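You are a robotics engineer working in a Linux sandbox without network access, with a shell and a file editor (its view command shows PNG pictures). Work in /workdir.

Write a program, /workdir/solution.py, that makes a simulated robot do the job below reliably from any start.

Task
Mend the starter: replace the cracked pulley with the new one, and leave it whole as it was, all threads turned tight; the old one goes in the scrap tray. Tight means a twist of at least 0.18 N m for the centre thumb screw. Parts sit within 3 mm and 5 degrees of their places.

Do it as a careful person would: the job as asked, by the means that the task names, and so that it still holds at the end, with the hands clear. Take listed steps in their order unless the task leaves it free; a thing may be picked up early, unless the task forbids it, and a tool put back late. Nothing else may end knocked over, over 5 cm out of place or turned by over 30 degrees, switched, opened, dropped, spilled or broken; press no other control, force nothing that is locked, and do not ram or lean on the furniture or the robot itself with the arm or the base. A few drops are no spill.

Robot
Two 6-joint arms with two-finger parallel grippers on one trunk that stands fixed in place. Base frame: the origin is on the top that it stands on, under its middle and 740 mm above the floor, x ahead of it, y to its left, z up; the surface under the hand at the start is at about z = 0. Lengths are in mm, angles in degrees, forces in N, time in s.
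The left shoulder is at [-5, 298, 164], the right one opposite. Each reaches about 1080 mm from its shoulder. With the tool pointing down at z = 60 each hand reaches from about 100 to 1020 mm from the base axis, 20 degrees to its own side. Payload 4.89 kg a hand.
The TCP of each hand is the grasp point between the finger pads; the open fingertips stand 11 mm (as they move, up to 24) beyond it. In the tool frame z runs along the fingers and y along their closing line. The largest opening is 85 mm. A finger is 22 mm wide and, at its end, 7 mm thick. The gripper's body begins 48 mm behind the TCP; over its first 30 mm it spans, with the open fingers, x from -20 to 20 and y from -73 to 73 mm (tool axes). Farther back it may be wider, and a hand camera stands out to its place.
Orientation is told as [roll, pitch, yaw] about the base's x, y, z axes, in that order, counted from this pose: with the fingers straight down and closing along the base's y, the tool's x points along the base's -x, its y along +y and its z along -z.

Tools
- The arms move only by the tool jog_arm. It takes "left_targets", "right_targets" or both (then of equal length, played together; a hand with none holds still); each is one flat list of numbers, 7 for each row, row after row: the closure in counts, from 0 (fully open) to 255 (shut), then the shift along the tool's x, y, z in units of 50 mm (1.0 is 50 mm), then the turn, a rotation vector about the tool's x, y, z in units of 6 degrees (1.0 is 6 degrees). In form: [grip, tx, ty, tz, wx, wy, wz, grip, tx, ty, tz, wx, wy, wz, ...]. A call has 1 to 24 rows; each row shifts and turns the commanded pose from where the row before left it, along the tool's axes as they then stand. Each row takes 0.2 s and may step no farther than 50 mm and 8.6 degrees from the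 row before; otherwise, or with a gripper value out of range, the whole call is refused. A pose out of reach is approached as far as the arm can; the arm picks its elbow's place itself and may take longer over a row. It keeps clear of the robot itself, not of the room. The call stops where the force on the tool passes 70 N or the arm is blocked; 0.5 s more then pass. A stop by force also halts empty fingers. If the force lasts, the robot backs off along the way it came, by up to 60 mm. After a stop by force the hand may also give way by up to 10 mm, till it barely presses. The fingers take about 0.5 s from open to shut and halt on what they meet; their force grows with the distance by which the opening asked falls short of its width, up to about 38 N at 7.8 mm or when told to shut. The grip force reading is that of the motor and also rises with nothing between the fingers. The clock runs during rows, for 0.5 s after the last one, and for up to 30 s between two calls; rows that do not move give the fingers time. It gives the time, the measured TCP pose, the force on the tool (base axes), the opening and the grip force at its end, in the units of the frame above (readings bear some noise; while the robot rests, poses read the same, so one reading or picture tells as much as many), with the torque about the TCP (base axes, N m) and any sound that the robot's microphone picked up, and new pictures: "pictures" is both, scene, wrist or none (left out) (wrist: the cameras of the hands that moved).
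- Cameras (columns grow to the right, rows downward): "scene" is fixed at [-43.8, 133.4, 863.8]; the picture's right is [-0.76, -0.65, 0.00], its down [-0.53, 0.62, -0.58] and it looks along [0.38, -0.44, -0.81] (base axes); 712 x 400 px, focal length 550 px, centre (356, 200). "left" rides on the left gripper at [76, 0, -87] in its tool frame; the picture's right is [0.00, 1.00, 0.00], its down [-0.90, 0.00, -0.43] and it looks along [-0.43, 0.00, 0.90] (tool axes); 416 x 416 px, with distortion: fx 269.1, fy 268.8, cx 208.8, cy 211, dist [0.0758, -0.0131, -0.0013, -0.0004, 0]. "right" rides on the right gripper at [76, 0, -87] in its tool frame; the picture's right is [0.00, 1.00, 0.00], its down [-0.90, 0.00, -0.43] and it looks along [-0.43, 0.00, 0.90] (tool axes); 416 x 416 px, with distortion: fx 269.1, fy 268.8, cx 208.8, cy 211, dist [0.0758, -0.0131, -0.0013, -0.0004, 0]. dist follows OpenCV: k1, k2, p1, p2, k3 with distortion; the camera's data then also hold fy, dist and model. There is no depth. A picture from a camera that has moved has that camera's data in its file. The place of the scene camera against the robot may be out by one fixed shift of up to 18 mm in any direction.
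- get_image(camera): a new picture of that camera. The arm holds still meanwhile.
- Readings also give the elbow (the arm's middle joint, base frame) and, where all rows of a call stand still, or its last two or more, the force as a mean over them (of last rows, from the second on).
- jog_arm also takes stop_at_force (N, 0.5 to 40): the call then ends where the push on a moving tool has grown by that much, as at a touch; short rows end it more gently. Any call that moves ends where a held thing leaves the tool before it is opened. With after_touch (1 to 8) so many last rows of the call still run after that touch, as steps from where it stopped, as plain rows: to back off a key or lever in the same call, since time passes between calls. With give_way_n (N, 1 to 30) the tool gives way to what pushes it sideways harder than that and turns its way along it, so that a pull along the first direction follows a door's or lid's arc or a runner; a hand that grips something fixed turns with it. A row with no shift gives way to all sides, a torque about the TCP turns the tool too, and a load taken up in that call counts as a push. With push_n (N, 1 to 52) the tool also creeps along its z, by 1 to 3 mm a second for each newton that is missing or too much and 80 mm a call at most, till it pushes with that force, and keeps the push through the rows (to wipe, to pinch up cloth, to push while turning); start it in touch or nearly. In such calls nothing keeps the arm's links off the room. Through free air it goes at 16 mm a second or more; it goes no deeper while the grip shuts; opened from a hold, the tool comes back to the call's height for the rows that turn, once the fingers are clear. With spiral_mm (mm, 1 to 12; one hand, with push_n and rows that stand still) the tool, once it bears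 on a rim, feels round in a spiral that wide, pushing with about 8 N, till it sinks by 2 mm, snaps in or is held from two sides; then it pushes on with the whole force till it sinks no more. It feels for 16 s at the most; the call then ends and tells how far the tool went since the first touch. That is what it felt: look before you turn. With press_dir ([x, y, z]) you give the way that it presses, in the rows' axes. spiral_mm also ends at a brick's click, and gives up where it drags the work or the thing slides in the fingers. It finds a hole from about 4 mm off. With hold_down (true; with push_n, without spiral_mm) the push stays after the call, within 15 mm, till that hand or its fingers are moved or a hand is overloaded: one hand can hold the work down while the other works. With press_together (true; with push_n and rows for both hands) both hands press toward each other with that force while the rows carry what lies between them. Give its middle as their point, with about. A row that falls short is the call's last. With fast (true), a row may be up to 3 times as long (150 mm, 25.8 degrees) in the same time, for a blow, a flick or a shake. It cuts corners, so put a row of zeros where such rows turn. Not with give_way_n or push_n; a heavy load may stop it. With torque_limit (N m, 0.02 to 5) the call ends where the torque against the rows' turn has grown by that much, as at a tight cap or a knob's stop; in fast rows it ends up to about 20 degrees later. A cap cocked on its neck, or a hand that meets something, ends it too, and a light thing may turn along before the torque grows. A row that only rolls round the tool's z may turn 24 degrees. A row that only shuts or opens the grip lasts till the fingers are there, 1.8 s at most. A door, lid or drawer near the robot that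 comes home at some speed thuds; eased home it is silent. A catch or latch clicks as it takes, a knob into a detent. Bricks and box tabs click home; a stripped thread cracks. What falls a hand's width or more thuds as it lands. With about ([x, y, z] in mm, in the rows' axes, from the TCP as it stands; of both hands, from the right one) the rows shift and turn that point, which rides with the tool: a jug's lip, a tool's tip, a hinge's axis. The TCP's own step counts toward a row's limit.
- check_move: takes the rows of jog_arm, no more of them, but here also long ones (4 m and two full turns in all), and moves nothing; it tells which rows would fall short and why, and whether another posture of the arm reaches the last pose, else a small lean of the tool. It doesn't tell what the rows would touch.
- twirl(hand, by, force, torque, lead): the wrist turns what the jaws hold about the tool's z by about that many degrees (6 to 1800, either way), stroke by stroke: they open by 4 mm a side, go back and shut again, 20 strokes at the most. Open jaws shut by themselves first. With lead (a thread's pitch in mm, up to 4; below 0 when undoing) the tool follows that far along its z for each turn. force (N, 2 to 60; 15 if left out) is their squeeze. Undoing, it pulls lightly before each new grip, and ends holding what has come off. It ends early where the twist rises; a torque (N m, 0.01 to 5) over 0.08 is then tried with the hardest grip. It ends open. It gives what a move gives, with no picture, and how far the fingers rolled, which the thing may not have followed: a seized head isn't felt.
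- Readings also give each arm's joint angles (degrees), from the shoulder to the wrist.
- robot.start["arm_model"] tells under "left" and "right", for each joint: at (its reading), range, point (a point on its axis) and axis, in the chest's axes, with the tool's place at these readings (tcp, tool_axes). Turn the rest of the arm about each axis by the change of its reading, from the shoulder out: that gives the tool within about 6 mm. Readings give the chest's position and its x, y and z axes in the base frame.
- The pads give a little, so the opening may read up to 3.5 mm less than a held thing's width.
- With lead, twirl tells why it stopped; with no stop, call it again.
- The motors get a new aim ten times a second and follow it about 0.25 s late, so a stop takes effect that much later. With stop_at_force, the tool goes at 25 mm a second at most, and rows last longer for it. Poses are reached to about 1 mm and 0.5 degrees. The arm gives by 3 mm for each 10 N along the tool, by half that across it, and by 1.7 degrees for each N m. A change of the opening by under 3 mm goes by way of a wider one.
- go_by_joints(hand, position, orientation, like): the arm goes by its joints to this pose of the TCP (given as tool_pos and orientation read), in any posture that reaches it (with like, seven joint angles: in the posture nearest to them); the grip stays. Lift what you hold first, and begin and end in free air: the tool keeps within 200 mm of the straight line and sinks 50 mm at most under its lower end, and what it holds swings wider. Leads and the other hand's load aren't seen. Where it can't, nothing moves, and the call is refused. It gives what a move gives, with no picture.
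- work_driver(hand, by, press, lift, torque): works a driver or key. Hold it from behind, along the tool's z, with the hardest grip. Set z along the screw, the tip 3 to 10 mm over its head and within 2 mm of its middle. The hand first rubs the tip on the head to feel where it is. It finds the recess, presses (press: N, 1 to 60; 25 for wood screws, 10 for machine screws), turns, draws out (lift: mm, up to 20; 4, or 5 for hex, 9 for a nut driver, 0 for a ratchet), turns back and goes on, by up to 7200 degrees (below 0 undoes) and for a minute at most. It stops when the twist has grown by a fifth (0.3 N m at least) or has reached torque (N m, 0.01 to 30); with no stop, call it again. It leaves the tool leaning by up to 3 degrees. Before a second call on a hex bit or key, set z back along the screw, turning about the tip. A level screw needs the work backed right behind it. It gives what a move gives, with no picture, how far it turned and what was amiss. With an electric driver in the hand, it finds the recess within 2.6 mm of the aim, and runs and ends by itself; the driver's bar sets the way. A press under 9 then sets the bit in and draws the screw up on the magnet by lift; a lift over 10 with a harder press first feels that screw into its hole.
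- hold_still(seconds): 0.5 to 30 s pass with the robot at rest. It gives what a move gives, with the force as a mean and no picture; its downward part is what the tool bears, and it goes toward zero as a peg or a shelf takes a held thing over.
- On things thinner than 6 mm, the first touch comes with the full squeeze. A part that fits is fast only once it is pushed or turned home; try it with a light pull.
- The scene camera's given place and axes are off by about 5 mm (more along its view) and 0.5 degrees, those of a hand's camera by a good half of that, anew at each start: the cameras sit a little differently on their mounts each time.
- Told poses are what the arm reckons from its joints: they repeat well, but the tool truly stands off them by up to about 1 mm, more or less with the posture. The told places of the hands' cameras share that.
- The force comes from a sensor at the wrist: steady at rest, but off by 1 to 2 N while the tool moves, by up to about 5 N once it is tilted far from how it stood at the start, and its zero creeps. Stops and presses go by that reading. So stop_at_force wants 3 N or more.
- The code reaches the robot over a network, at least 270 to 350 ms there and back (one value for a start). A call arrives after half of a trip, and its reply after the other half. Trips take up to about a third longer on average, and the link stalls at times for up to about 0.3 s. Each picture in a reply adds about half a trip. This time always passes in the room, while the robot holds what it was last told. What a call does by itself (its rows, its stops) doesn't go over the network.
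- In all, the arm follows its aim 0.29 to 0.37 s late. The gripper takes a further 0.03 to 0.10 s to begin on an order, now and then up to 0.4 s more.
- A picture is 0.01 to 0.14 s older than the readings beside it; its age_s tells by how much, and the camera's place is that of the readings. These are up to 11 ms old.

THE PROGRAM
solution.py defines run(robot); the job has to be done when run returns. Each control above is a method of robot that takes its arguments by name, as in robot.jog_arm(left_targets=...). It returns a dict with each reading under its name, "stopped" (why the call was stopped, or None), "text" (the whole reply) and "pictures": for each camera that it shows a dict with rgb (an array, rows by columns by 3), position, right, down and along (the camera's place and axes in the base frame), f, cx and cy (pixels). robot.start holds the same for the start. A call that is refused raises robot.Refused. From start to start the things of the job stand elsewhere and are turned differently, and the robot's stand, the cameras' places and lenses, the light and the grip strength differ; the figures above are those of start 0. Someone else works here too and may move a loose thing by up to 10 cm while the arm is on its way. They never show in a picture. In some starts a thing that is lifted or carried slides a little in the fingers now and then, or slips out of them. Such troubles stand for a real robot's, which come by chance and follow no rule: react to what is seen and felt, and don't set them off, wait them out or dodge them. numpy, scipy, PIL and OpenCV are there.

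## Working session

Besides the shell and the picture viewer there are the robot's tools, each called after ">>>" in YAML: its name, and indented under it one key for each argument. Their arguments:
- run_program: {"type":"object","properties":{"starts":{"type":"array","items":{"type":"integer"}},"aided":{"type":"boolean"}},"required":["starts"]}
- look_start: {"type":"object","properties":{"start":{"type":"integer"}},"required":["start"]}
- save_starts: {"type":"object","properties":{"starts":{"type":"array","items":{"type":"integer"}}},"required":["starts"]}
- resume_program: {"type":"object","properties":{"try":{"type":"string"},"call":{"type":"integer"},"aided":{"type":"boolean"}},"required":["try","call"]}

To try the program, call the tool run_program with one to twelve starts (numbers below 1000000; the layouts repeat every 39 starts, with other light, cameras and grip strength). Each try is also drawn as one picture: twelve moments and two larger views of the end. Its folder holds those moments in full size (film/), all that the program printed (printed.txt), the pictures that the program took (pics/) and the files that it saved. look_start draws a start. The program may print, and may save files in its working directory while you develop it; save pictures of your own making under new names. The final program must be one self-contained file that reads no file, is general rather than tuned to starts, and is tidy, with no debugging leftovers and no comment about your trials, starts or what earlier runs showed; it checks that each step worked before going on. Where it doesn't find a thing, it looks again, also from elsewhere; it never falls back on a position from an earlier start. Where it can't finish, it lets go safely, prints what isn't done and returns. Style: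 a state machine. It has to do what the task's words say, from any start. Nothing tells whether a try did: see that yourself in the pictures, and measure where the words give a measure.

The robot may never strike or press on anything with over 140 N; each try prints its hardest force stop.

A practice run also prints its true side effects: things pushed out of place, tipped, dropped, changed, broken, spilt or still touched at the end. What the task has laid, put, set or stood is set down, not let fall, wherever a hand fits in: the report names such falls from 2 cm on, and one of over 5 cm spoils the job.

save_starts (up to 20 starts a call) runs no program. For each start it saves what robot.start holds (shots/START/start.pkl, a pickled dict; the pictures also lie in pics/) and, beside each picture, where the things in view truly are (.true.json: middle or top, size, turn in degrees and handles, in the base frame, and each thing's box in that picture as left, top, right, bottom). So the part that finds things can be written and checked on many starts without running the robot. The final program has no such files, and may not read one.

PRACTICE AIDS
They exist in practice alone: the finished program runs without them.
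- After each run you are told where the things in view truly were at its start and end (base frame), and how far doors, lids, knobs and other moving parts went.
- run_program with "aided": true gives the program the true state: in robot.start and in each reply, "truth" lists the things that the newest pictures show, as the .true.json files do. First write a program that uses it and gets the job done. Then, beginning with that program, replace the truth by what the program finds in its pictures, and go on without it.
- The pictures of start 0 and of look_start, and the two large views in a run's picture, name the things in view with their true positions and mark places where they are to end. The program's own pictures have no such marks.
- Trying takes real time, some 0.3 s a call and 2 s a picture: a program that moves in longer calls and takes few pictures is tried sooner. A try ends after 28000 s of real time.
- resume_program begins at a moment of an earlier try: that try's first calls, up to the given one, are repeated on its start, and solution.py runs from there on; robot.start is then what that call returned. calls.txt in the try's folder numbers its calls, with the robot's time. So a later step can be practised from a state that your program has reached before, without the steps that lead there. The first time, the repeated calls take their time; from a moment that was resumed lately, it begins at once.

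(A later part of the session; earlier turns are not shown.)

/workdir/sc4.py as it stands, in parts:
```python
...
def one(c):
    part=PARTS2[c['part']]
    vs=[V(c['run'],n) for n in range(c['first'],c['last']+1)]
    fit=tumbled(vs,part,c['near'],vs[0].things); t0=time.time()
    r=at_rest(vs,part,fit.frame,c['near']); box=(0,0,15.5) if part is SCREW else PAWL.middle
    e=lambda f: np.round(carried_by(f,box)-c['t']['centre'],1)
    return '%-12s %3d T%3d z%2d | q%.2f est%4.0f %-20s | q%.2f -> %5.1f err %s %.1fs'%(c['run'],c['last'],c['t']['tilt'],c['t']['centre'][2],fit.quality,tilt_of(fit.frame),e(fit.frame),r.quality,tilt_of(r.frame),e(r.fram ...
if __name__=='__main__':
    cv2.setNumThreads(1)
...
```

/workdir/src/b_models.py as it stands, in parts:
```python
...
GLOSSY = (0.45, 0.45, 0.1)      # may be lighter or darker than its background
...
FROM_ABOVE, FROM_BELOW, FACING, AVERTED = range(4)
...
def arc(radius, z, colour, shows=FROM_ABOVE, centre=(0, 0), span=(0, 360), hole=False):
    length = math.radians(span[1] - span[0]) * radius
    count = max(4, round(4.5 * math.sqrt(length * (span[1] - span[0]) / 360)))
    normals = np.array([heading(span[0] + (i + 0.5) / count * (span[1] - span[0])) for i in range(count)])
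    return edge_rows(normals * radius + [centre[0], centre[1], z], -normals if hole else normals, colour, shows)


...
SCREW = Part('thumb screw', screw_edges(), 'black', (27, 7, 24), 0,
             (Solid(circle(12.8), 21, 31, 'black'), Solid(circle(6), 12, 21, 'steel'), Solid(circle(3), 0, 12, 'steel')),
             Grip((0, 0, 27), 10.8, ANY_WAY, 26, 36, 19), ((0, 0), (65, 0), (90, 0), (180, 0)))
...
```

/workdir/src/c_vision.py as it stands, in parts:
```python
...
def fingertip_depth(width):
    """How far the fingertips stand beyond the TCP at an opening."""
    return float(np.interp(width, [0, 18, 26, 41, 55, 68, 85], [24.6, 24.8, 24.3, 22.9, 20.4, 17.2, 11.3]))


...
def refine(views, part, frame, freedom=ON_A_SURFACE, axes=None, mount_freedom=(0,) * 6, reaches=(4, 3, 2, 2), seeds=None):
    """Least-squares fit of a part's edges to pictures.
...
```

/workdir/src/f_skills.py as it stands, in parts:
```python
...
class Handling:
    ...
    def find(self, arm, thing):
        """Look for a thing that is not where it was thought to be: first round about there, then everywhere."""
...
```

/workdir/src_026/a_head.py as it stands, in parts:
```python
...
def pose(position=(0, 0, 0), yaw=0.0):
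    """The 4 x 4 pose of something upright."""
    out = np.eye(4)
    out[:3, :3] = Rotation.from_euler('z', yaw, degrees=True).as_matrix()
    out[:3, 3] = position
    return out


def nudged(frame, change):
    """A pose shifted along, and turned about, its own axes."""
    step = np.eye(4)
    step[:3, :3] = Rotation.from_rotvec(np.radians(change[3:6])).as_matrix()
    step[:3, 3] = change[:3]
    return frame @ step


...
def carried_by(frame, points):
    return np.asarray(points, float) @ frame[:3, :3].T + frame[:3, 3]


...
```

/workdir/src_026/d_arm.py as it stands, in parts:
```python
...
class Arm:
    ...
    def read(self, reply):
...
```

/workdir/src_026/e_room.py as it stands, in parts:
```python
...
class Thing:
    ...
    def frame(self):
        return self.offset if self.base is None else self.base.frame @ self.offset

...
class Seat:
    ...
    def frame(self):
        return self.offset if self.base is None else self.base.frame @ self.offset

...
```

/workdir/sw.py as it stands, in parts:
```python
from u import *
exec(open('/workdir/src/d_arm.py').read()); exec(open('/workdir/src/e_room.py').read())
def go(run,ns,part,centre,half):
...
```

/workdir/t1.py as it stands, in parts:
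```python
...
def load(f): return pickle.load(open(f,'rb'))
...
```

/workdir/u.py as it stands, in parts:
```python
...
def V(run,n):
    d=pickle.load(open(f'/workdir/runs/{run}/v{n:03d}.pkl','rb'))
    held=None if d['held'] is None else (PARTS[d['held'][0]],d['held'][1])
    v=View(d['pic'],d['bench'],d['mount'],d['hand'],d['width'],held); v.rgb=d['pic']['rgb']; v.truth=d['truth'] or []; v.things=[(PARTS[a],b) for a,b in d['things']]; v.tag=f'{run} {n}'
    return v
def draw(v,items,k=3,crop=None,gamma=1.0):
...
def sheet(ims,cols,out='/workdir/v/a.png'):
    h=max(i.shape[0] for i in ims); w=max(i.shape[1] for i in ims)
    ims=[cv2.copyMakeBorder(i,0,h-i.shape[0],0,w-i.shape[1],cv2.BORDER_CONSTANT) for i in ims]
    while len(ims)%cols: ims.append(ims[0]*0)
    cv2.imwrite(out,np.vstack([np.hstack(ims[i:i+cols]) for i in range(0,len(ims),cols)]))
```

View /workdir/runs/027_start21/film.png

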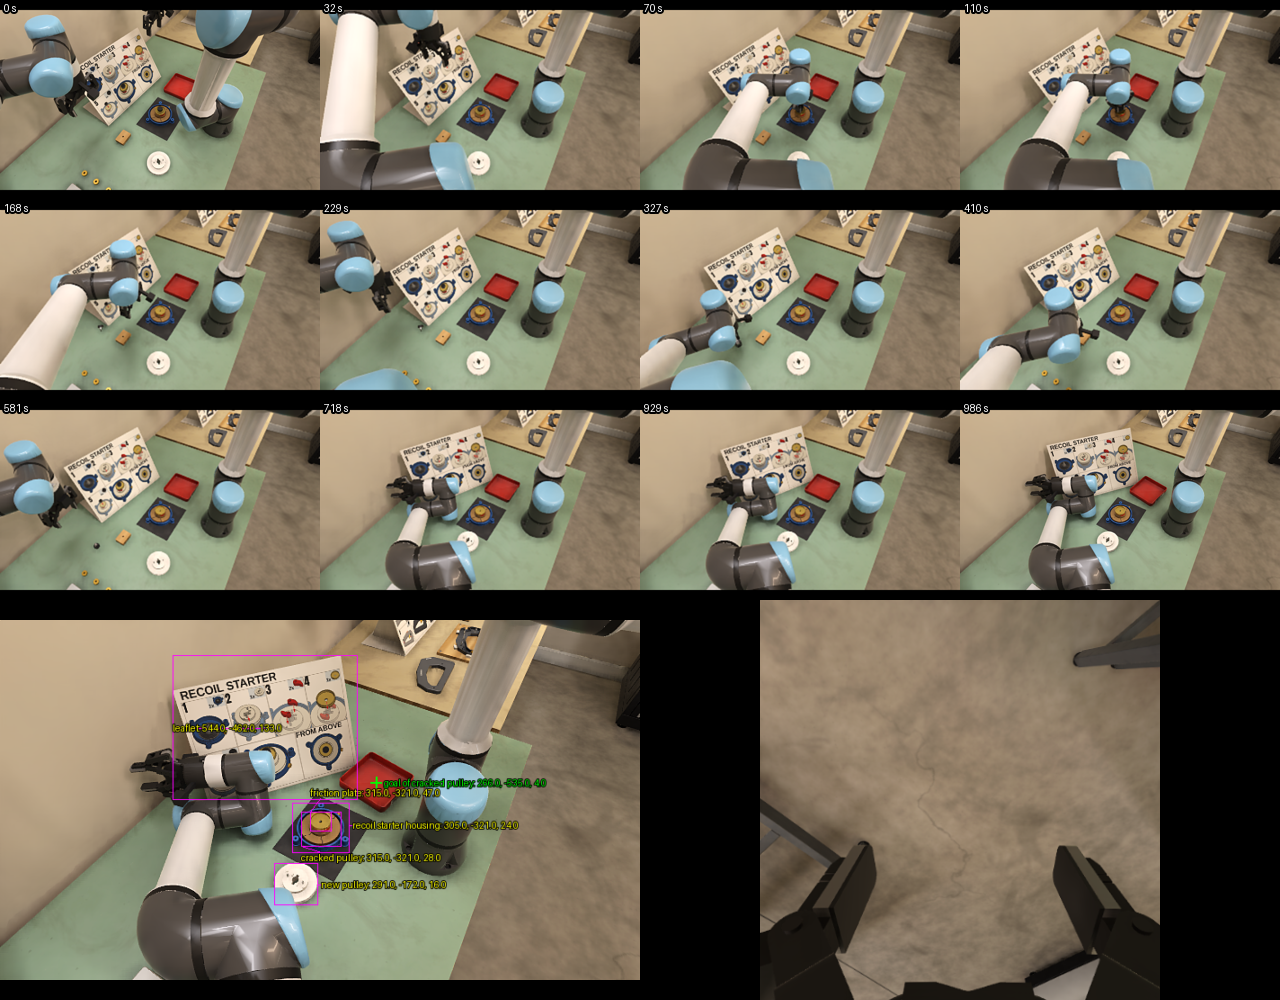

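```bash
cd /workdir && awk '$1>=625 && $1<=725' runs/027_start21/log.txt | grep -v "chk" | cut -c1-420 | head -50; grep -n "" runs/027_start21/calls.txt | awk -F: '$1>290 && $1<320' | cut -c1-250
```

```text
 634.6     jog l 11  [447.8, -6.2, 75.0] [0.1, -14.9, -145.7] F [1.1, 0.2, -0.4] Mz -0.01 w 34.8 0.1 
 636.0     jog l 2  [447.1, -5.2, 60.6] [0.0, -14.9, -145.6] F [0.8, -0.7, -0.2] Mz -0.02 w 34.8 0.1 
 638.4     jog l 7 {'stop_at_force': 7} [447.8, -5.6, 30.8] [0.1, -14.9, -145.6] F [0.4, -0.4, -0.1] Mz 0.0 w 34.8 0.1 
 640.4     jog l 4  [447.8, -5.6, 30.7] [0.1, -14.9, -145.6] F [0.4, -0.4, -0.2] Mz -0.01 w 25.5 29.3 
 640.4   hold thumb screw [ 25.4   0.  -25.2] yaw -89.8
 642.2     jog l 4 {'stop_at_force': 10} [448.0, -5.9, 42.9] [0.1, -14.9, -145.6] F [1.1, -0.2, -0.9] Mz -0.02 w 25.5 28.6 
 642.2   NOTE picked w 25.5/25.6 lean -15 -> 67 in hand [0.3 0.  5.9]
 642.2   spot thumb screw [420. -25.   0.]
 647.7     jog l 16  [405.0, -33.8, 81.4] [-0.1, 67.0, -150.1] F [-4.8, 1.2, 4.6] Mz -0.54 w 25.5 29.1 
 650.7     jog l 10 {'stop_at_force': 7} [405.1, -33.7, 38.0] [-0.1, 67.0, -150.0] F [-4.3, 1.3, 4.8] Mz -0.5 w 25.5 28.2 
 653.1     jog l 6 {'stop_at_force': 4} [405.0, -33.9, 33.3] [-0.1, 67.0, -150.0] F [-4.1, 1.3, 5.2] Mz -0.51 w 25.5 28.4 stopped in row 6 (left hand): the force on the tool changed by as much as was asked; the commanded pose now lies on the row's line, as far along as the tool got
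 653.1   lower True over -0.3 miss [-0.4 -0.5 -0.3 -0.   0.   0.1]
 655.0     jog l 3  [405.0, -33.6, 78.3] [-0.1, 67.0, -150.1] F [-3.9, 1.2, 4.4] Mz -0.48 w 35.1 0.0 
 655.0   NOTE set down [ 405.   -33.6   78.3   -0.    67.  -150. ]
 655.0   end right_fallen cpu 0.9
 655.0 STATE find_fallen
 657.2     jog l 18  [510.5, -123.9, 111.1] [78.3, 58.8, -73.9] F [88.0, -8.0, 60.7] Mz -1.12 w 24.9 0.0 the left forearm leant on something, up to 665 N | hardest press of base, trunk or arm so far: 624 N | stops so far: 1, the hardest at 226 N | stopped in row 1 (left hand): the force on the tool passe
 663.1     jog l 24  [673.8, -160.3, 136.7] [85.5, 7.4, -57.9] F [12.4, -17.7, 11.6] Mz 0.69 w 47.3 0.1 left hand out of reach, approached as far as the arm can: row 1 (row 1: joint 5 at its end (1 is at the shoulder); short by 40.0 mm and 0.0 degrees) | the left forearm leant on something, up to 648 N 
 663.1 TROUBLE find_fallen the thumb screw is not to be found
 663.1   end find_fallen cpu 2.6
 663.1 STATE find_fallen
 663.1 TROUBLE find_fallen the thumb screw is not to be found
 663.1   end find_fallen cpu 2.5
 663.1 STATE find_fallen
 663.1 TROUBLE find_fallen the thumb screw is not to be found
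 663.1   end find_fallen cpu 2.4
 663.1 STATE find_fallen
 663.1 TROUBLE find_fallen the thumb screw is not to be found
 663.1   end find_fallen cpu 2.4
 663.1 STATE find_fallen
 663.1 TROUBLE find_fallen the thumb screw is not to be found
 663.1   end find_fallen cpu 2.4
 663.1 STATE find_fallen
 663.1 TROUBLE find_fallen the thumb screw is not to be found
 663.1   end find_fallen cpu 2.4
 663.1 STATE give_up
291:291 659.2 s check_move
292:292 660.1 s check_move
293:293 663.1 s jog_arm
294:294 663.5 s check_move
295:295 664.0 s check_move
296:296 664.3 s check_move
297:297 664.7 s check_move
298:298 665.1 s check_move
299:299 665.5 s check_move
300:300 665.9 s check_move
301:301 666.3 s check_move
302:302 666.7 s check_move
303:303 667.1 s check_move
304:304 667.5 s check_move
305:305 667.8 s check_move
306:306 668.2 s check_move
307:307 668.6 s check_move
308:308 669.0 s check_move
309:309 669.4 s check_move
310:310 669.8 s check_move
311:311 670.2 s check_move
312:312 670.6 s check_move
313:313 671.0 s check_move
314:314 671.4 s check_move
315:315 671.7 s check_move
316:316 672.2 s check_move
317:317 672.5 s check_move
318:318 672.9 s check_move
319:319 673.2 s check_move
```

```bash
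cd /workdir && python3 - <<'EOF'
import pickle,numpy as np
np.set_printoptions(suppress=True,precision=2)
s=pickle.load(open('shots/0/start.pkl','rb'))
for side in ('left','right'):
    m=s['arm_model'][side]
    for k,v in m.items(): print(side,k,np.round(v,2).tolist())
print(s['text'][:1500] if 'text' in s else s.keys())
EOF
python3 s.py 027 13 3 0 17 26| cut -c1-170
```

```text
left at [28.24, 20.55, 0.0, 72.12, 92.59, 89.96, 28.28]
left range [[-170.0, 170.0], [-95.0, 112.0], [0.0, 0.0], [2.0, 164.0], [-66.0, 273.0], [-170.0, 170.0], [-175.0, 175.0]]
left point [[60.0, 420.0, 0.0], [-5.3, 298.4, 0.0], [-5.3, 298.4, 0.0], [188.1, 343.2, 398.0], [533.1, 158.0, 379.7], [473.0, 46.1, 379.7], [560.9, -1.2, 279.6]]
left axis [[0.0, 0.0, -1.0], [0.47, 0.88, 0.0], [0.0, 0.0, 0.0], [0.47, 0.88, 0.0], [-0.47, -0.88, 0.0], [0.88, -0.47, -0.0], [0.0, -0.0, 1.0]]
== start0 t=466 chk 0 last stow_screw
    156 induced drop of thumb screw u 0.64 [ 317.7 -257.7 93.8 -0.1 -0.1 -178.3]
    161 T:stow_screw the thumb screw slipped out of the fingers
    222 rest q0.40 tilt 65 ERR [ -17.9 -189.3 -2.5] T0
    240 rest q0.28 tilt 90 ERR [ -6.3 -98.3 30. ] T0
    263 rest q0.15 tilt 65 ERR [-1.8 10.5 -2.2] T0
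    263 ready False tilt 41
    263   loc thumb_screw v25 q0.45 [ 312.7 -250.2 12.3] tilt 41 ERR [-4.3 7.8 -3.7] {[317, -258, 16], T0}
    278 picked w 23.6/25.6 lean 0 -> 41 in hand [0.2 0. 6. ]
    290 set down [ 280.8 -240.2 86.3 0.2 41. -60. ]
    308 rest q0.66 tilt 65 ERR [ 0.5 0.5 -0.1] T65
    308 ready False tilt 65
    308   loc thumb_screw v29 q0.62 [ 273.6 -239. 10.2] tilt 66 ERR [0.6 2. 1.2] {[273, -241, 9], T65}
    328 picked w 25.6/25.6 lean 30 -> -35 in hand [-0.1 0. 5.9]
    340 set down [ 266.8 -214.8 86.3 0.1 -35. -74.9]
    359 rest q0.96 tilt 0 ERR [ 0. 1.4 -0.5] T0
    359 ready True tilt 0 0.75/0.50 0.17/0.50 0.20/0.38 0.85/0.50 0.72/0.50
    359   loc thumb_screw v33 q0.51 [ 264.1 -224.6 20.3] tilt 27 ERR [-6.9 0.4 4.3] {[271, -225, 16], T0}
    375 induced drop of thumb screw u 0.03 [ 270.9 -223.9 80.9 -0. 0. 85.1]
    378 T:stow_screw the thumb screw slipped out of the fingers
    440 rest q0.96 tilt 0 ERR [-0.2 1. -0.3] T0
    440 ready True tilt 0 0.38/0.26 0.68/0.50 0.78/0.50 0.20/0.50 0.80/0.50
    440   loc thumb_screw v42 q0.44 [ 268. -226.1 15.9] tilt 0 ERR [-3. -1.1 -0.1] {[271, -225, 16], T0}
    457 slide thumb q1.00 [ 1.2  0.1 -2.9] tilt 0.3 ERR [1.2 1.9] z-2.7 yaw 0.0 tilt 0
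    464 stow_screw wiggle
    466 reached remove_plate
== start3 t=719 chk 42 last give_up
    177 induced drop of thumb screw u 0.28 [ 236.9 -368.9 101.5 0. -0. -142.2]
    180 T:stow_screw the thumb screw slipped out of the fingers
    246 rest q0.76 tilt 180 ERR [ 0.8 -0.3 0.7] T180
    246 ready False tilt 180
    246   loc thumb_screw v18 q0.85 [ 203.2 -304.5 24.3] tilt 180 ERR [0.2 0.5 8.3] {[203, -305, 16], T180}
    262 picked w 25.5/25.6 lean 0 -> 67 in hand [0.2 0. 3.2]
    272 T:right_fallen the thumb screw slipped out of the fingers
    324 rest q0.83 tilt 180 ERR [-0.1 -1. 0.4] T180
    324 ready False tilt 180
    324   loc thumb_screw v26 q0.88 [ 204.3 -305. 23.6] tilt 180 ERR [-0.7 -1. 7.6] {[205, -304, 16], T180}
    340 picked w 25.5/25.6 lean 0 -> 67 in hand [0.4 0. 3.2]
    359 set down [ 232.9 -271.8 70.1 0.3 59.4 45.1]
    380 rest q0.74 tilt 180 ERR [-0.2 -0. 0.7] T180
    380 ready False tilt 180
    380   loc thumb_screw v30 q0.87 [ 211. -301.8 24.1] tilt 180 ERR [-0. 0.2 8.1] {[211, -302, 16], T180}
    402 picked w 26.0/25.6 lean -0 -> 67 in hand [-0. 0. 3.3]
    421 set down [ 233.3 -272. 69.4 0.1 59.6 45.2]
    442 rest q0.80 tilt 180 ERR [ 0.3 -0.5 0.5] T180
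    442 ready False tilt 180
    442   loc thumb_screw v34 q0.97 [ 210.4 -299.3 24.2] tilt 180 ERR [ 0.4 -0.3 8.2] {[210, -299, 16], T180}
    464 picked w 26.0/25.6 lean 0 -> 67 in hand [0.3 0. 3.1]
    484 set down [ 232.5 -272. 69.8 -0.1 59.6 45.2]
    504 rest q0.83 tilt 180 ERR [ 0. -0.4 0.4] T180
    504 ready False tilt 180
    504   loc thumb_screw v38 q14 [ 201.7 -296.7 24.2] tilt 180 ERR [-0.3 -0.7 8.2] {[202, -296, 16], T180}
    528 picked w 25.5/25.6 lean -0 -> 67 in hand [-0.1 -0. 3.7]
    542 set down [ 214.2 -248.1 69.2 0. 59.5 -165. ]
    561 rest q0.79 tilt 180 ERR [ 0.6 -0.5 0.4] T180
    561 ready False tilt 180
    561   loc thumb_screw v42 q18 [ 242.2 -241.2 24.1] tilt 180 ERR [ 0.2 -1.2 8.1] {[242, -240, 16], T180}
    580 picked w 26.0/25.6 lean -0 -> 67 in hand [-0. 0. 4.5]
    592 set down [ 214.6 -247.7 69.3 0.1 59.7 -165.2]
    611 rest q0.81 tilt 180 ERR [0.6 0.1 0.6] T180
    611 ready False tilt 180
    611   loc thumb_screw v46 q18 [ 251.5 -244.6 23.8] tilt 180 ERR [ 0.5 -0.6 7.8] {[251, -244, 16], T180}
    630 picked w 25.5/25.6 lean 0 -> 67 in hand [-0.1 0. 4.6]
    642 set down [ 215. -247.6 69.4 0.4 59.5 -164.5]
    661 rest q0.85 tilt 180 ERR [ 0.6 -0.4 0.2] T180
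    661 ready False tilt 180
    661   loc thumb_screw v50 q1.10 [ 242.4 -240.7 24. ] tilt 180 ERR [ 0.4 -0.7 8. ] {[242, -240, 16], T180}
    680 picked w 25.5/25.6 lean 0 -> 67 in hand [-0.2 0. 4.8]
    692 set down [ 215.3 -248.2 68.6 0.2 59.3 -164.8]
    711 rest q0.79 tilt 180 ERR [0.5 0.2 0.3] T180
    711 ready False tilt 180
    711   loc thumb_screw v54 q18 [ 249.2 -243.1 23.9] tilt 180 ERR [ 0.2 -0.1 7.9] {[249, -243, 16], T180}
== start13 t=2055 chk 26 last give_up
    147 induced drop of thumb screw u 0.49 [ 353. -230. 97.9 -0. 0.1 -172.3]
    151 T:stow_screw the thumb screw slipped out of the fingers
    225 rest q0.31 tilt 90 ERR [-151.5 77.2 -7.3] T0
    260 T:find_fallen the thumb screw is not to be found
    260   loc thumb_screw v25 q0.16 [-3.8 35. 14.2] tilt 41 ERR [-355.8 265. -4.8] {[352, -230, 19], T0}
    332 rest q0.07 tilt 90 ERR [ 23.4 -184.3 -4.2] T0
    346 rest q0.00 tilt 51 ERR [ 24. -177.5 -8.4] T0
    420 rest q0.00 tilt 56 ERR [ 1.4 9.4 25. ] T0
    448 rest q0.20 tilt 0 ERR [-51. 300.1 -1. ] T0
    448 T:find_fallen the thumb screw is not to be found
    448   loc thumb_screw v50 q0.10 [304.1 65.1 14.7] tilt 18 ERR [-47.9 295.1 -4.3] {[352, -230, 19], T0}
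    518 rest q0.00 tilt 0 ERR [141.4 99.7 24.5] T0
    543 rest q0.38 tilt 65 ERR [-150.2 83.1 3.4] T0
    565 rest q0.27 tilt 65 ERR [ -15.2 -125.3 45.4] T0
    600 T:find_fallen the thumb screw is not to be found
    600   loc thumb_screw v73 q07 [ 233.1 -222.3 13.4] tilt 47 ERR [-118.9 7.7 -5.6] {[352, -230, 19], T0}
    692 rest q0.19 tilt 0 ERR [-99.1 -94.4 38. ] T0
    721 rest q0.33 tilt 90 ERR [-155.4 85. 12.1] T0
    746 rest q0.28 tilt 0 ERR [ -0.9 -145. 14.1] T0
    836 rest q0.66 tilt 0 ERR [-0.3 0.1 -0.8] T0
    836 ready False tilt 0
    836   loc thumb_screw v100 q0.15 [ 348.4 -227.7 14.2] tilt 22 ERR [-3.6 2.3 -4.8] {[352, -230, 19], T0}
    854 picked w 25.8/25.6 lean 0 -> 0 in hand [0.2 0. 5.2]
    864 set down [ 325.2 -185.2 90.2 0.2 0. 60. ]
    880 rest q0.90 tilt 0 ERR [ 0. 0.4 -0.4] T0
    880 ready True tilt 0 0.21/0.30 0.72/0.50 0.33/0.50 0.62/0.50 0.36/0.28
    880   loc thumb_screw v104 q0.51 [ 322.5 -185.3 15.6] tilt 0 ERR [-2.5 -0.3 -0.4] {[325, -185, 16], T0}
    896 induced drop of thumb screw u 0.71 [ 372. -149.7 88.6 0.1 0.1 -91.9]
    900 T:stow_screw the thumb screw slipped out of the fingers
    967 rest q0.84 tilt 180 ERR [0.2 0.6 0.4] T180
    967 ready False tilt 180
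    967   loc thumb_screw v113 q19 [ 326.8 -149.4 23.6] tilt 180 ERR [-0.2 0.6 7.6] {[327, -150, 16], T180}
    984 picked w 25.8/25.6 lean -0 -> 67 in hand [-0.6 0. 4.1]
    991 T:right_fallen the thumb screw slipped out of the fingers
    1052 rest q0.81 tilt 180 ERR [-0.6 0.7 0.4] T180
    1052 ready False tilt 180
    1052   loc thumb_screw v121 q17 [ 346.3 -154.8 23.5] tilt 180 ERR [-0.7 0.2 7.5] {[347, -155, 16], T180}
    1070 picked w 25.5/25.6 lean -0 -> 67 in hand [-0.1 0. 4.5]
    1084 set down [ 301.2 -164.7 67.7 0.2 59.6 -149.7]
    1100 rest q0.84 tilt 180 ERR [-0.2 0.8 0.8] T180
    1100 ready False tilt 180
    1100   loc thumb_screw v125 q17 [ 327.8 -150.3 23.7] tilt 180 ERR [-0.2 0.7 7.7] {[328, -151, 16], T180}
    1118 picked w 25.5/25.6 lean -0 -> 67 in hand [0.2 0. 4.5]
    1136 set down [ 300.8 -165.8 67.1 0. 66.9 -150. ]
    1153 rest q0.70 tilt 65 ERR [-0.3 0.1 -0.3] T65
    1153 ready False tilt 65
    1153   loc thumb_screw v129 q0.79 [ 292. -168.5 11.7] tilt 55 ERR [-1. -0.5 2.7] {[293, -168, 9], T65}
    1173 picked w 25.5/25.6 lean -0 -> 65 in hand [0.2 0. 5.4]
    1187 set down [ 268.4 -179.8 78.9 0.2 65. -165.2]
    1203 rest q0.95 tilt 0 ERR [-0.2 -0.4 -0.4] T0
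    1203 ready True tilt 0 0.59/0.21 0.72/0.50 0.37/0.24 0.85/0.50 0.85/0.50
    1203   loc thumb_screw v133 q0.42 [ 278.8 -180.5 20.1] tilt 28 ERR [-6.2 -4.5 4.1] {[285, -176, 16], T0}
    1222 slide thumb q0.90 [ 2.2 -0.1 -4.3] tilt 0.4 ERR [1.9 0.6] z-2.9 yaw 0.0 tilt 0
    1230 stow_screw wiggle
    1238 stow_screw lower over 9.1
    1250 stow_screw wiggle
    1259 stow_screw lower over 8.0
    1271 stow_screw wiggle
    1280 stow_screw lower over 7.9
    1292 stow_screw wiggle
    1301 stow_screw lower over 7.6
    1313 stow_screw wiggle
== start17 t=399 chk 21 last stow_screw
    148 induced drop of thumb screw u 0.37 [ 294.1 -301.7 99.8 -0.1 -0.1 25.6]
    152 T:stow_screw the thumb screw slipped out of the fingers
    216 rest q0.79 tilt 65 ERR [-0.5 -0. -0.4] T67
    216 ready False tilt 65
    216   loc thumb_screw v18 q0.55 [ 292.7 -257. 10.2] tilt 68 ERR [-0.3 -0. 0.2] {[293, -257, 10], T67}
    232 picked w 26.0/25.6 lean -0 -> 65 in hand [-0.1 0. 6.4]
    256 set down [ 269.2 -216.5 78.7 -0.3 64.7 29.9]
    275 rest q0.97 tilt 0 ERR [ 0.1 -0.1 -0.3] T0
    275 ready True tilt 0 0.22/0.46 0.88/0.50 0.20/0.50 0.35/0.25 0.90/0.50
    275   loc thumb_screw v22 q0.57 [ 255.9 -223.3 14.1] tilt 0 ERR [-0.1 0.7 -1.9] {[256, -224, 16], T0}
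    292 induced drop of thumb screw u 0.18 [ 264.4 -220.2 88.6 0. -0.1 -13.8]
    296 T:stow_screw the thumb screw slipped out of the fingers
    370 rest q0.96 tilt 0 ERR [ 0. 0.2 -0.2] T0
    370 ready True tilt 0 0.93/0.50 0.32/0.46 0.80/0.50 0.40/0.25 0.85/0.50
    370   loc thumb_screw v31 q0.54 [ 265. -219.2 14.1] tilt 0 ERR [-0. 0.8 -1.9] {[265, -220, 16], T0}
    390 slide thumb q0.90 [ 1.3  0.1 -1.6] tilt 0.4 ERR [ 0.7 -0.3] z-1.2 yaw 0.0 tilt 2
    397 stow_screw wiggle
    399 reached remove_plate
== start26 t=382 chk 0 last stow_screw
    144 induced drop of thumb screw u 0.76 [375.6 -74.4 92.6 -0.2 -0.1 46. ]
    148 T:stow_screw the thumb screw slipped out of the fingers
    208 rest q0.92 tilt 0 ERR [-0.1 -0.2 -0.5] T0
    208 ready False tilt 0
    208   loc thumb_screw v18 q0.41 [376.3 -74.6 13.7] tilt 0 ERR [ 0.3 -1.6 -2.3] {[376, -73, 16], T0}
    226 picked w 26.1/25.5 lean -0 -> 0 in hand [ 0. -0. 5.5]
    236 set down [320.3 -75.1 89.4 0. 0. 90. ]
    255 rest q0.97 tilt 0 ERR [-0.1 -0.2 -0.3] T0
    255 ready True tilt 0 0.90/0.50 0.88/0.50 0.95/0.50 0.85/0.50 0.27/0.28
    255   loc thumb_screw v22 q0.46 [311.2 -76.6 21.1] tilt 75 ERR [-8.8 -1.6 5.1] {[320, -75, 16], T0}
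    270 induced drop of thumb screw u 0.35 [ 339.8 -62.9 88.6 0.1 0.1 -103.8]
    273 T:stow_screw the thumb screw slipped out of the fingers
    328 rest q0.24 tilt 0 ERR [ -67.8 -160.1 22.8] T0
    350 rest q0.97 tilt 0 ERR [-0.1 0.1 -0.2] T0
    350 ready True tilt 0 0.85/0.50 0.37/0.24 0.82/0.50 0.88/0.50 0.90/0.50
    350   loc thumb_screw v35 q0.41 [333.2 -60.6 21.3] tilt 28 ERR [-6.8 2.4 5.3] {[340, -63, 16], T0}
    368 slide thumb q0.94 [ 2.   0.  -2.2] tilt 0.2 ERR [0.1 1.7] z-2.3 yaw 0.0 tilt 2
    375 stow_screw wiggle
    382 reached remove_plateTraceback (most recent call last):
  File "<stdin>", line 6, in <module>
    return _wrapfunc(a, 'round', decimals=decimals, out=out)
    return _wrapit(obj, method, *args, **kwds)
    result = getattr(arr, method)(*args, **kwds)
numpy._core._exceptions._UFuncOutputCastingError: Cannot cast ufunc 'multiply' output from dtype('float64') to dtype('bool') with casting rule 'same_kind'
```

```bash
cd /workdir && cat > hl.py <<'EOF'
from u import *
import re
exec(open('/workdir/src/d_arm.py').read())
def loads(pat):
    for f in sorted(glob.glob(f'/workdir/runs/{pat}/log.txt')):
        n=None; fresh=False
        for l in open(f):
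            w=l.split()
            if len(w)<3: continue
            if w[1]=='look': n=int(w[2])
            if w[1]=='hold': fresh=True
            if w[1]=='load' and w[2]=='thumb' and fresh: fresh=False; yield f.split('/')[-2],n,l[l.find('ERR'):].strip()
def scr(lo,r=12.5): return replace(SCREW,edges=np.vstack([arc(r,z,GLOSSY,s,span=(a,a+90)) for z,s in ((31,AVERTED),(lo,FACING)) for a in (0,90,180,270)]))
def check(v,part,fr):
    v.held=(part,fr)
    axes=nudged(v.hand,[0,0,5-fingertip_depth(v.width),0,0,0])
    fits=[(refine([v],part,pose((0,0,-s))@fr,(0.7,0.4,0.7,0,0.5,2),axes,reaches=(3,2,2)),s) for s in np.arange(0,14,1.5)]
    f,_=max(fits,key=lambda p:p[0].quality-0.015*p[1])
    return f,'%.2f/%.2f %s'%(fits[0][0].quality,f.quality,np.round((f.frame[:3,3]-fr[:3,3])@v.hand[:3,:3],1))
if __name__=='__main__':
    ims=[]
    for run,n,e in [*loads('027_start*'),*loads('024_start*')]:
        try: v=V(run,n)
        except FileNotFoundError: continue
        fr=v.held[1]
        print('%-12s %3d'%(run,n),' | '.join('%-28s'%check(v,scr(lo),fr)[1] for lo in (23,22,21)))
        if len(ims)<12: p=scr(21); v.held=(p,fr); ims.append(draw(v,[(p,fr)],k=3,crop=(carried_by(fr,(0,0,22)),55),gamma=.55))
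    sheet(ims,4)
EOF
python3 hl.py; sed -n 280,293p runs/027_start21/calls.txt
```

```text
027_start0    44 1.00/1.00 [-0.6  0.1 -0.9]   | 1.00/1.00 [ 0.   0.1 -1.6]   | 0.97/1.00 [ 1.2  0.1 -2.9]  
027_start13  135 0.93/1.00 [ 0.  -0.  -1.9]   | 0.75/1.00 [ 1.6  0.  -3.7]   | 0.76/0.90 [ 2.2 -0.  -4.3]  
027_start17   33 1.00/1.00 [-0.1  0.1 -0.1]   | 1.00/1.00 [ 0.6  0.1 -0.8]   | 0.90/0.90 [ 1.4  0.1 -1.6]  
027_start26   37 1.00/1.00 [ 0.1  0.1 -0.3]   | 0.90/1.00 [ 1.2  0.1 -1.4]   | 0.83/0.94 [ 1.9  0.1 -2.2]  
027_start8    53 0.97/0.97 [-0.4 -0.1 -0.4]   | 0.88/0.97 [ 1.1  0.  -1.9]   | 0.66/0.88 [ 1.9 -0.  -2.6]  
024_start41   11 0.97/0.97 [ 0.  -0.   0.1]   | 0.94/1.00 [ 1.   0.1 -0.9]   | 0.70/0.83 [ 1.4  0.1 -1.2]  
024_start41   33 0.70/0.70 [ 0.1 -0.1  0.1]   | 0.65/0.74 [ 1.  -0.1 -1. ]   | 0.71/0.71 [ 1.5 -0.  -1.3]  
024_start44   11 1.00/1.00 [ 0.1 -0.1 -0.1]   | 0.97/0.97 [ 0.8 -0.2 -0.8]   | 0.91/0.91 [ 1.5 -0.1 -1.6]  
024_start44   46 0.64/0.67 [ 0.4 -0.3 -0.6]   | 0.63/0.63 [ 0.5 -0.3 -0.2]   | 0.60/0.60 [ 1.1 -0.4 -0.5]  
024_start48   11 1.00/1.00 [ 0.6 -0.1 -0.6]   | 1.00/1.00 [ 1.3 -0.1 -1.5]   | 0.87/0.87 [ 2.  -0.1 -2.3]  
024_start48   33 0.76/0.76 [ 0.1 -0.2 -0.4]   | 0.74/0.74 [ 0.7 -0.1 -0.8]   | 0.55/0.74 [ 1.9 -0.2 -2. ]  
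024_start51   10 1.00/1.00 [ 0.2  0.1 -1.2]   | 0.97/1.00 [ 1.3  0.1 -2.4]   | 0.97/0.97 [ 1.8  0.2 -3. ]  
024_start51   32 0.70/0.70 [ 0.3  0.2 -0.3]   | 0.62/0.71 [ 1.5  0.3 -1.4]   | 0.48/0.48 [1.2 0.3 0.2]     
024_start55   11 0.92/0.96 [-0.3  0.  -1.5]   | 0.73/1.00 [ 1.3  0.1 -3.3]   | 0.62/0.93 [ 1.9  0.1 -3.9]  
024_start55   33 0.97/0.97 [0. 0. 0.]         | 0.81/0.97 [ 1.1  0.  -1.1]   | 0.65/0.73 [ 1.6  0.1 -1.5]  
024_start64   11 1.00/1.00 [ 0.2 -0.2 -0. ]   | 1.00/1.00 [ 1.  -0.3 -0.9]   | 0.90/0.93 [ 2.  -0.3 -2. ]  
024_start64   34 0.90/0.90 [0.2 0.  0.3]      | 0.93/0.93 [ 1.   0.  -0.6]   | 0.87/0.87 [ 1.8  0.  -1.4]  
280 640.4 s jog_arm
281 642.2 s jog_arm
282 642.6 s check_move
283 643.0 s check_move
284 643.4 s check_move
285 647.7 s jog_arm
286 650.7 s jog_arm
287 653.1 s jog_arm
288 655.0 s jog_arm
289 655.4 s check_move
290 657.2 s jog_arm
291 659.2 s check_move
292 660.1 s check_move
293 663.1 s jog_arm
```

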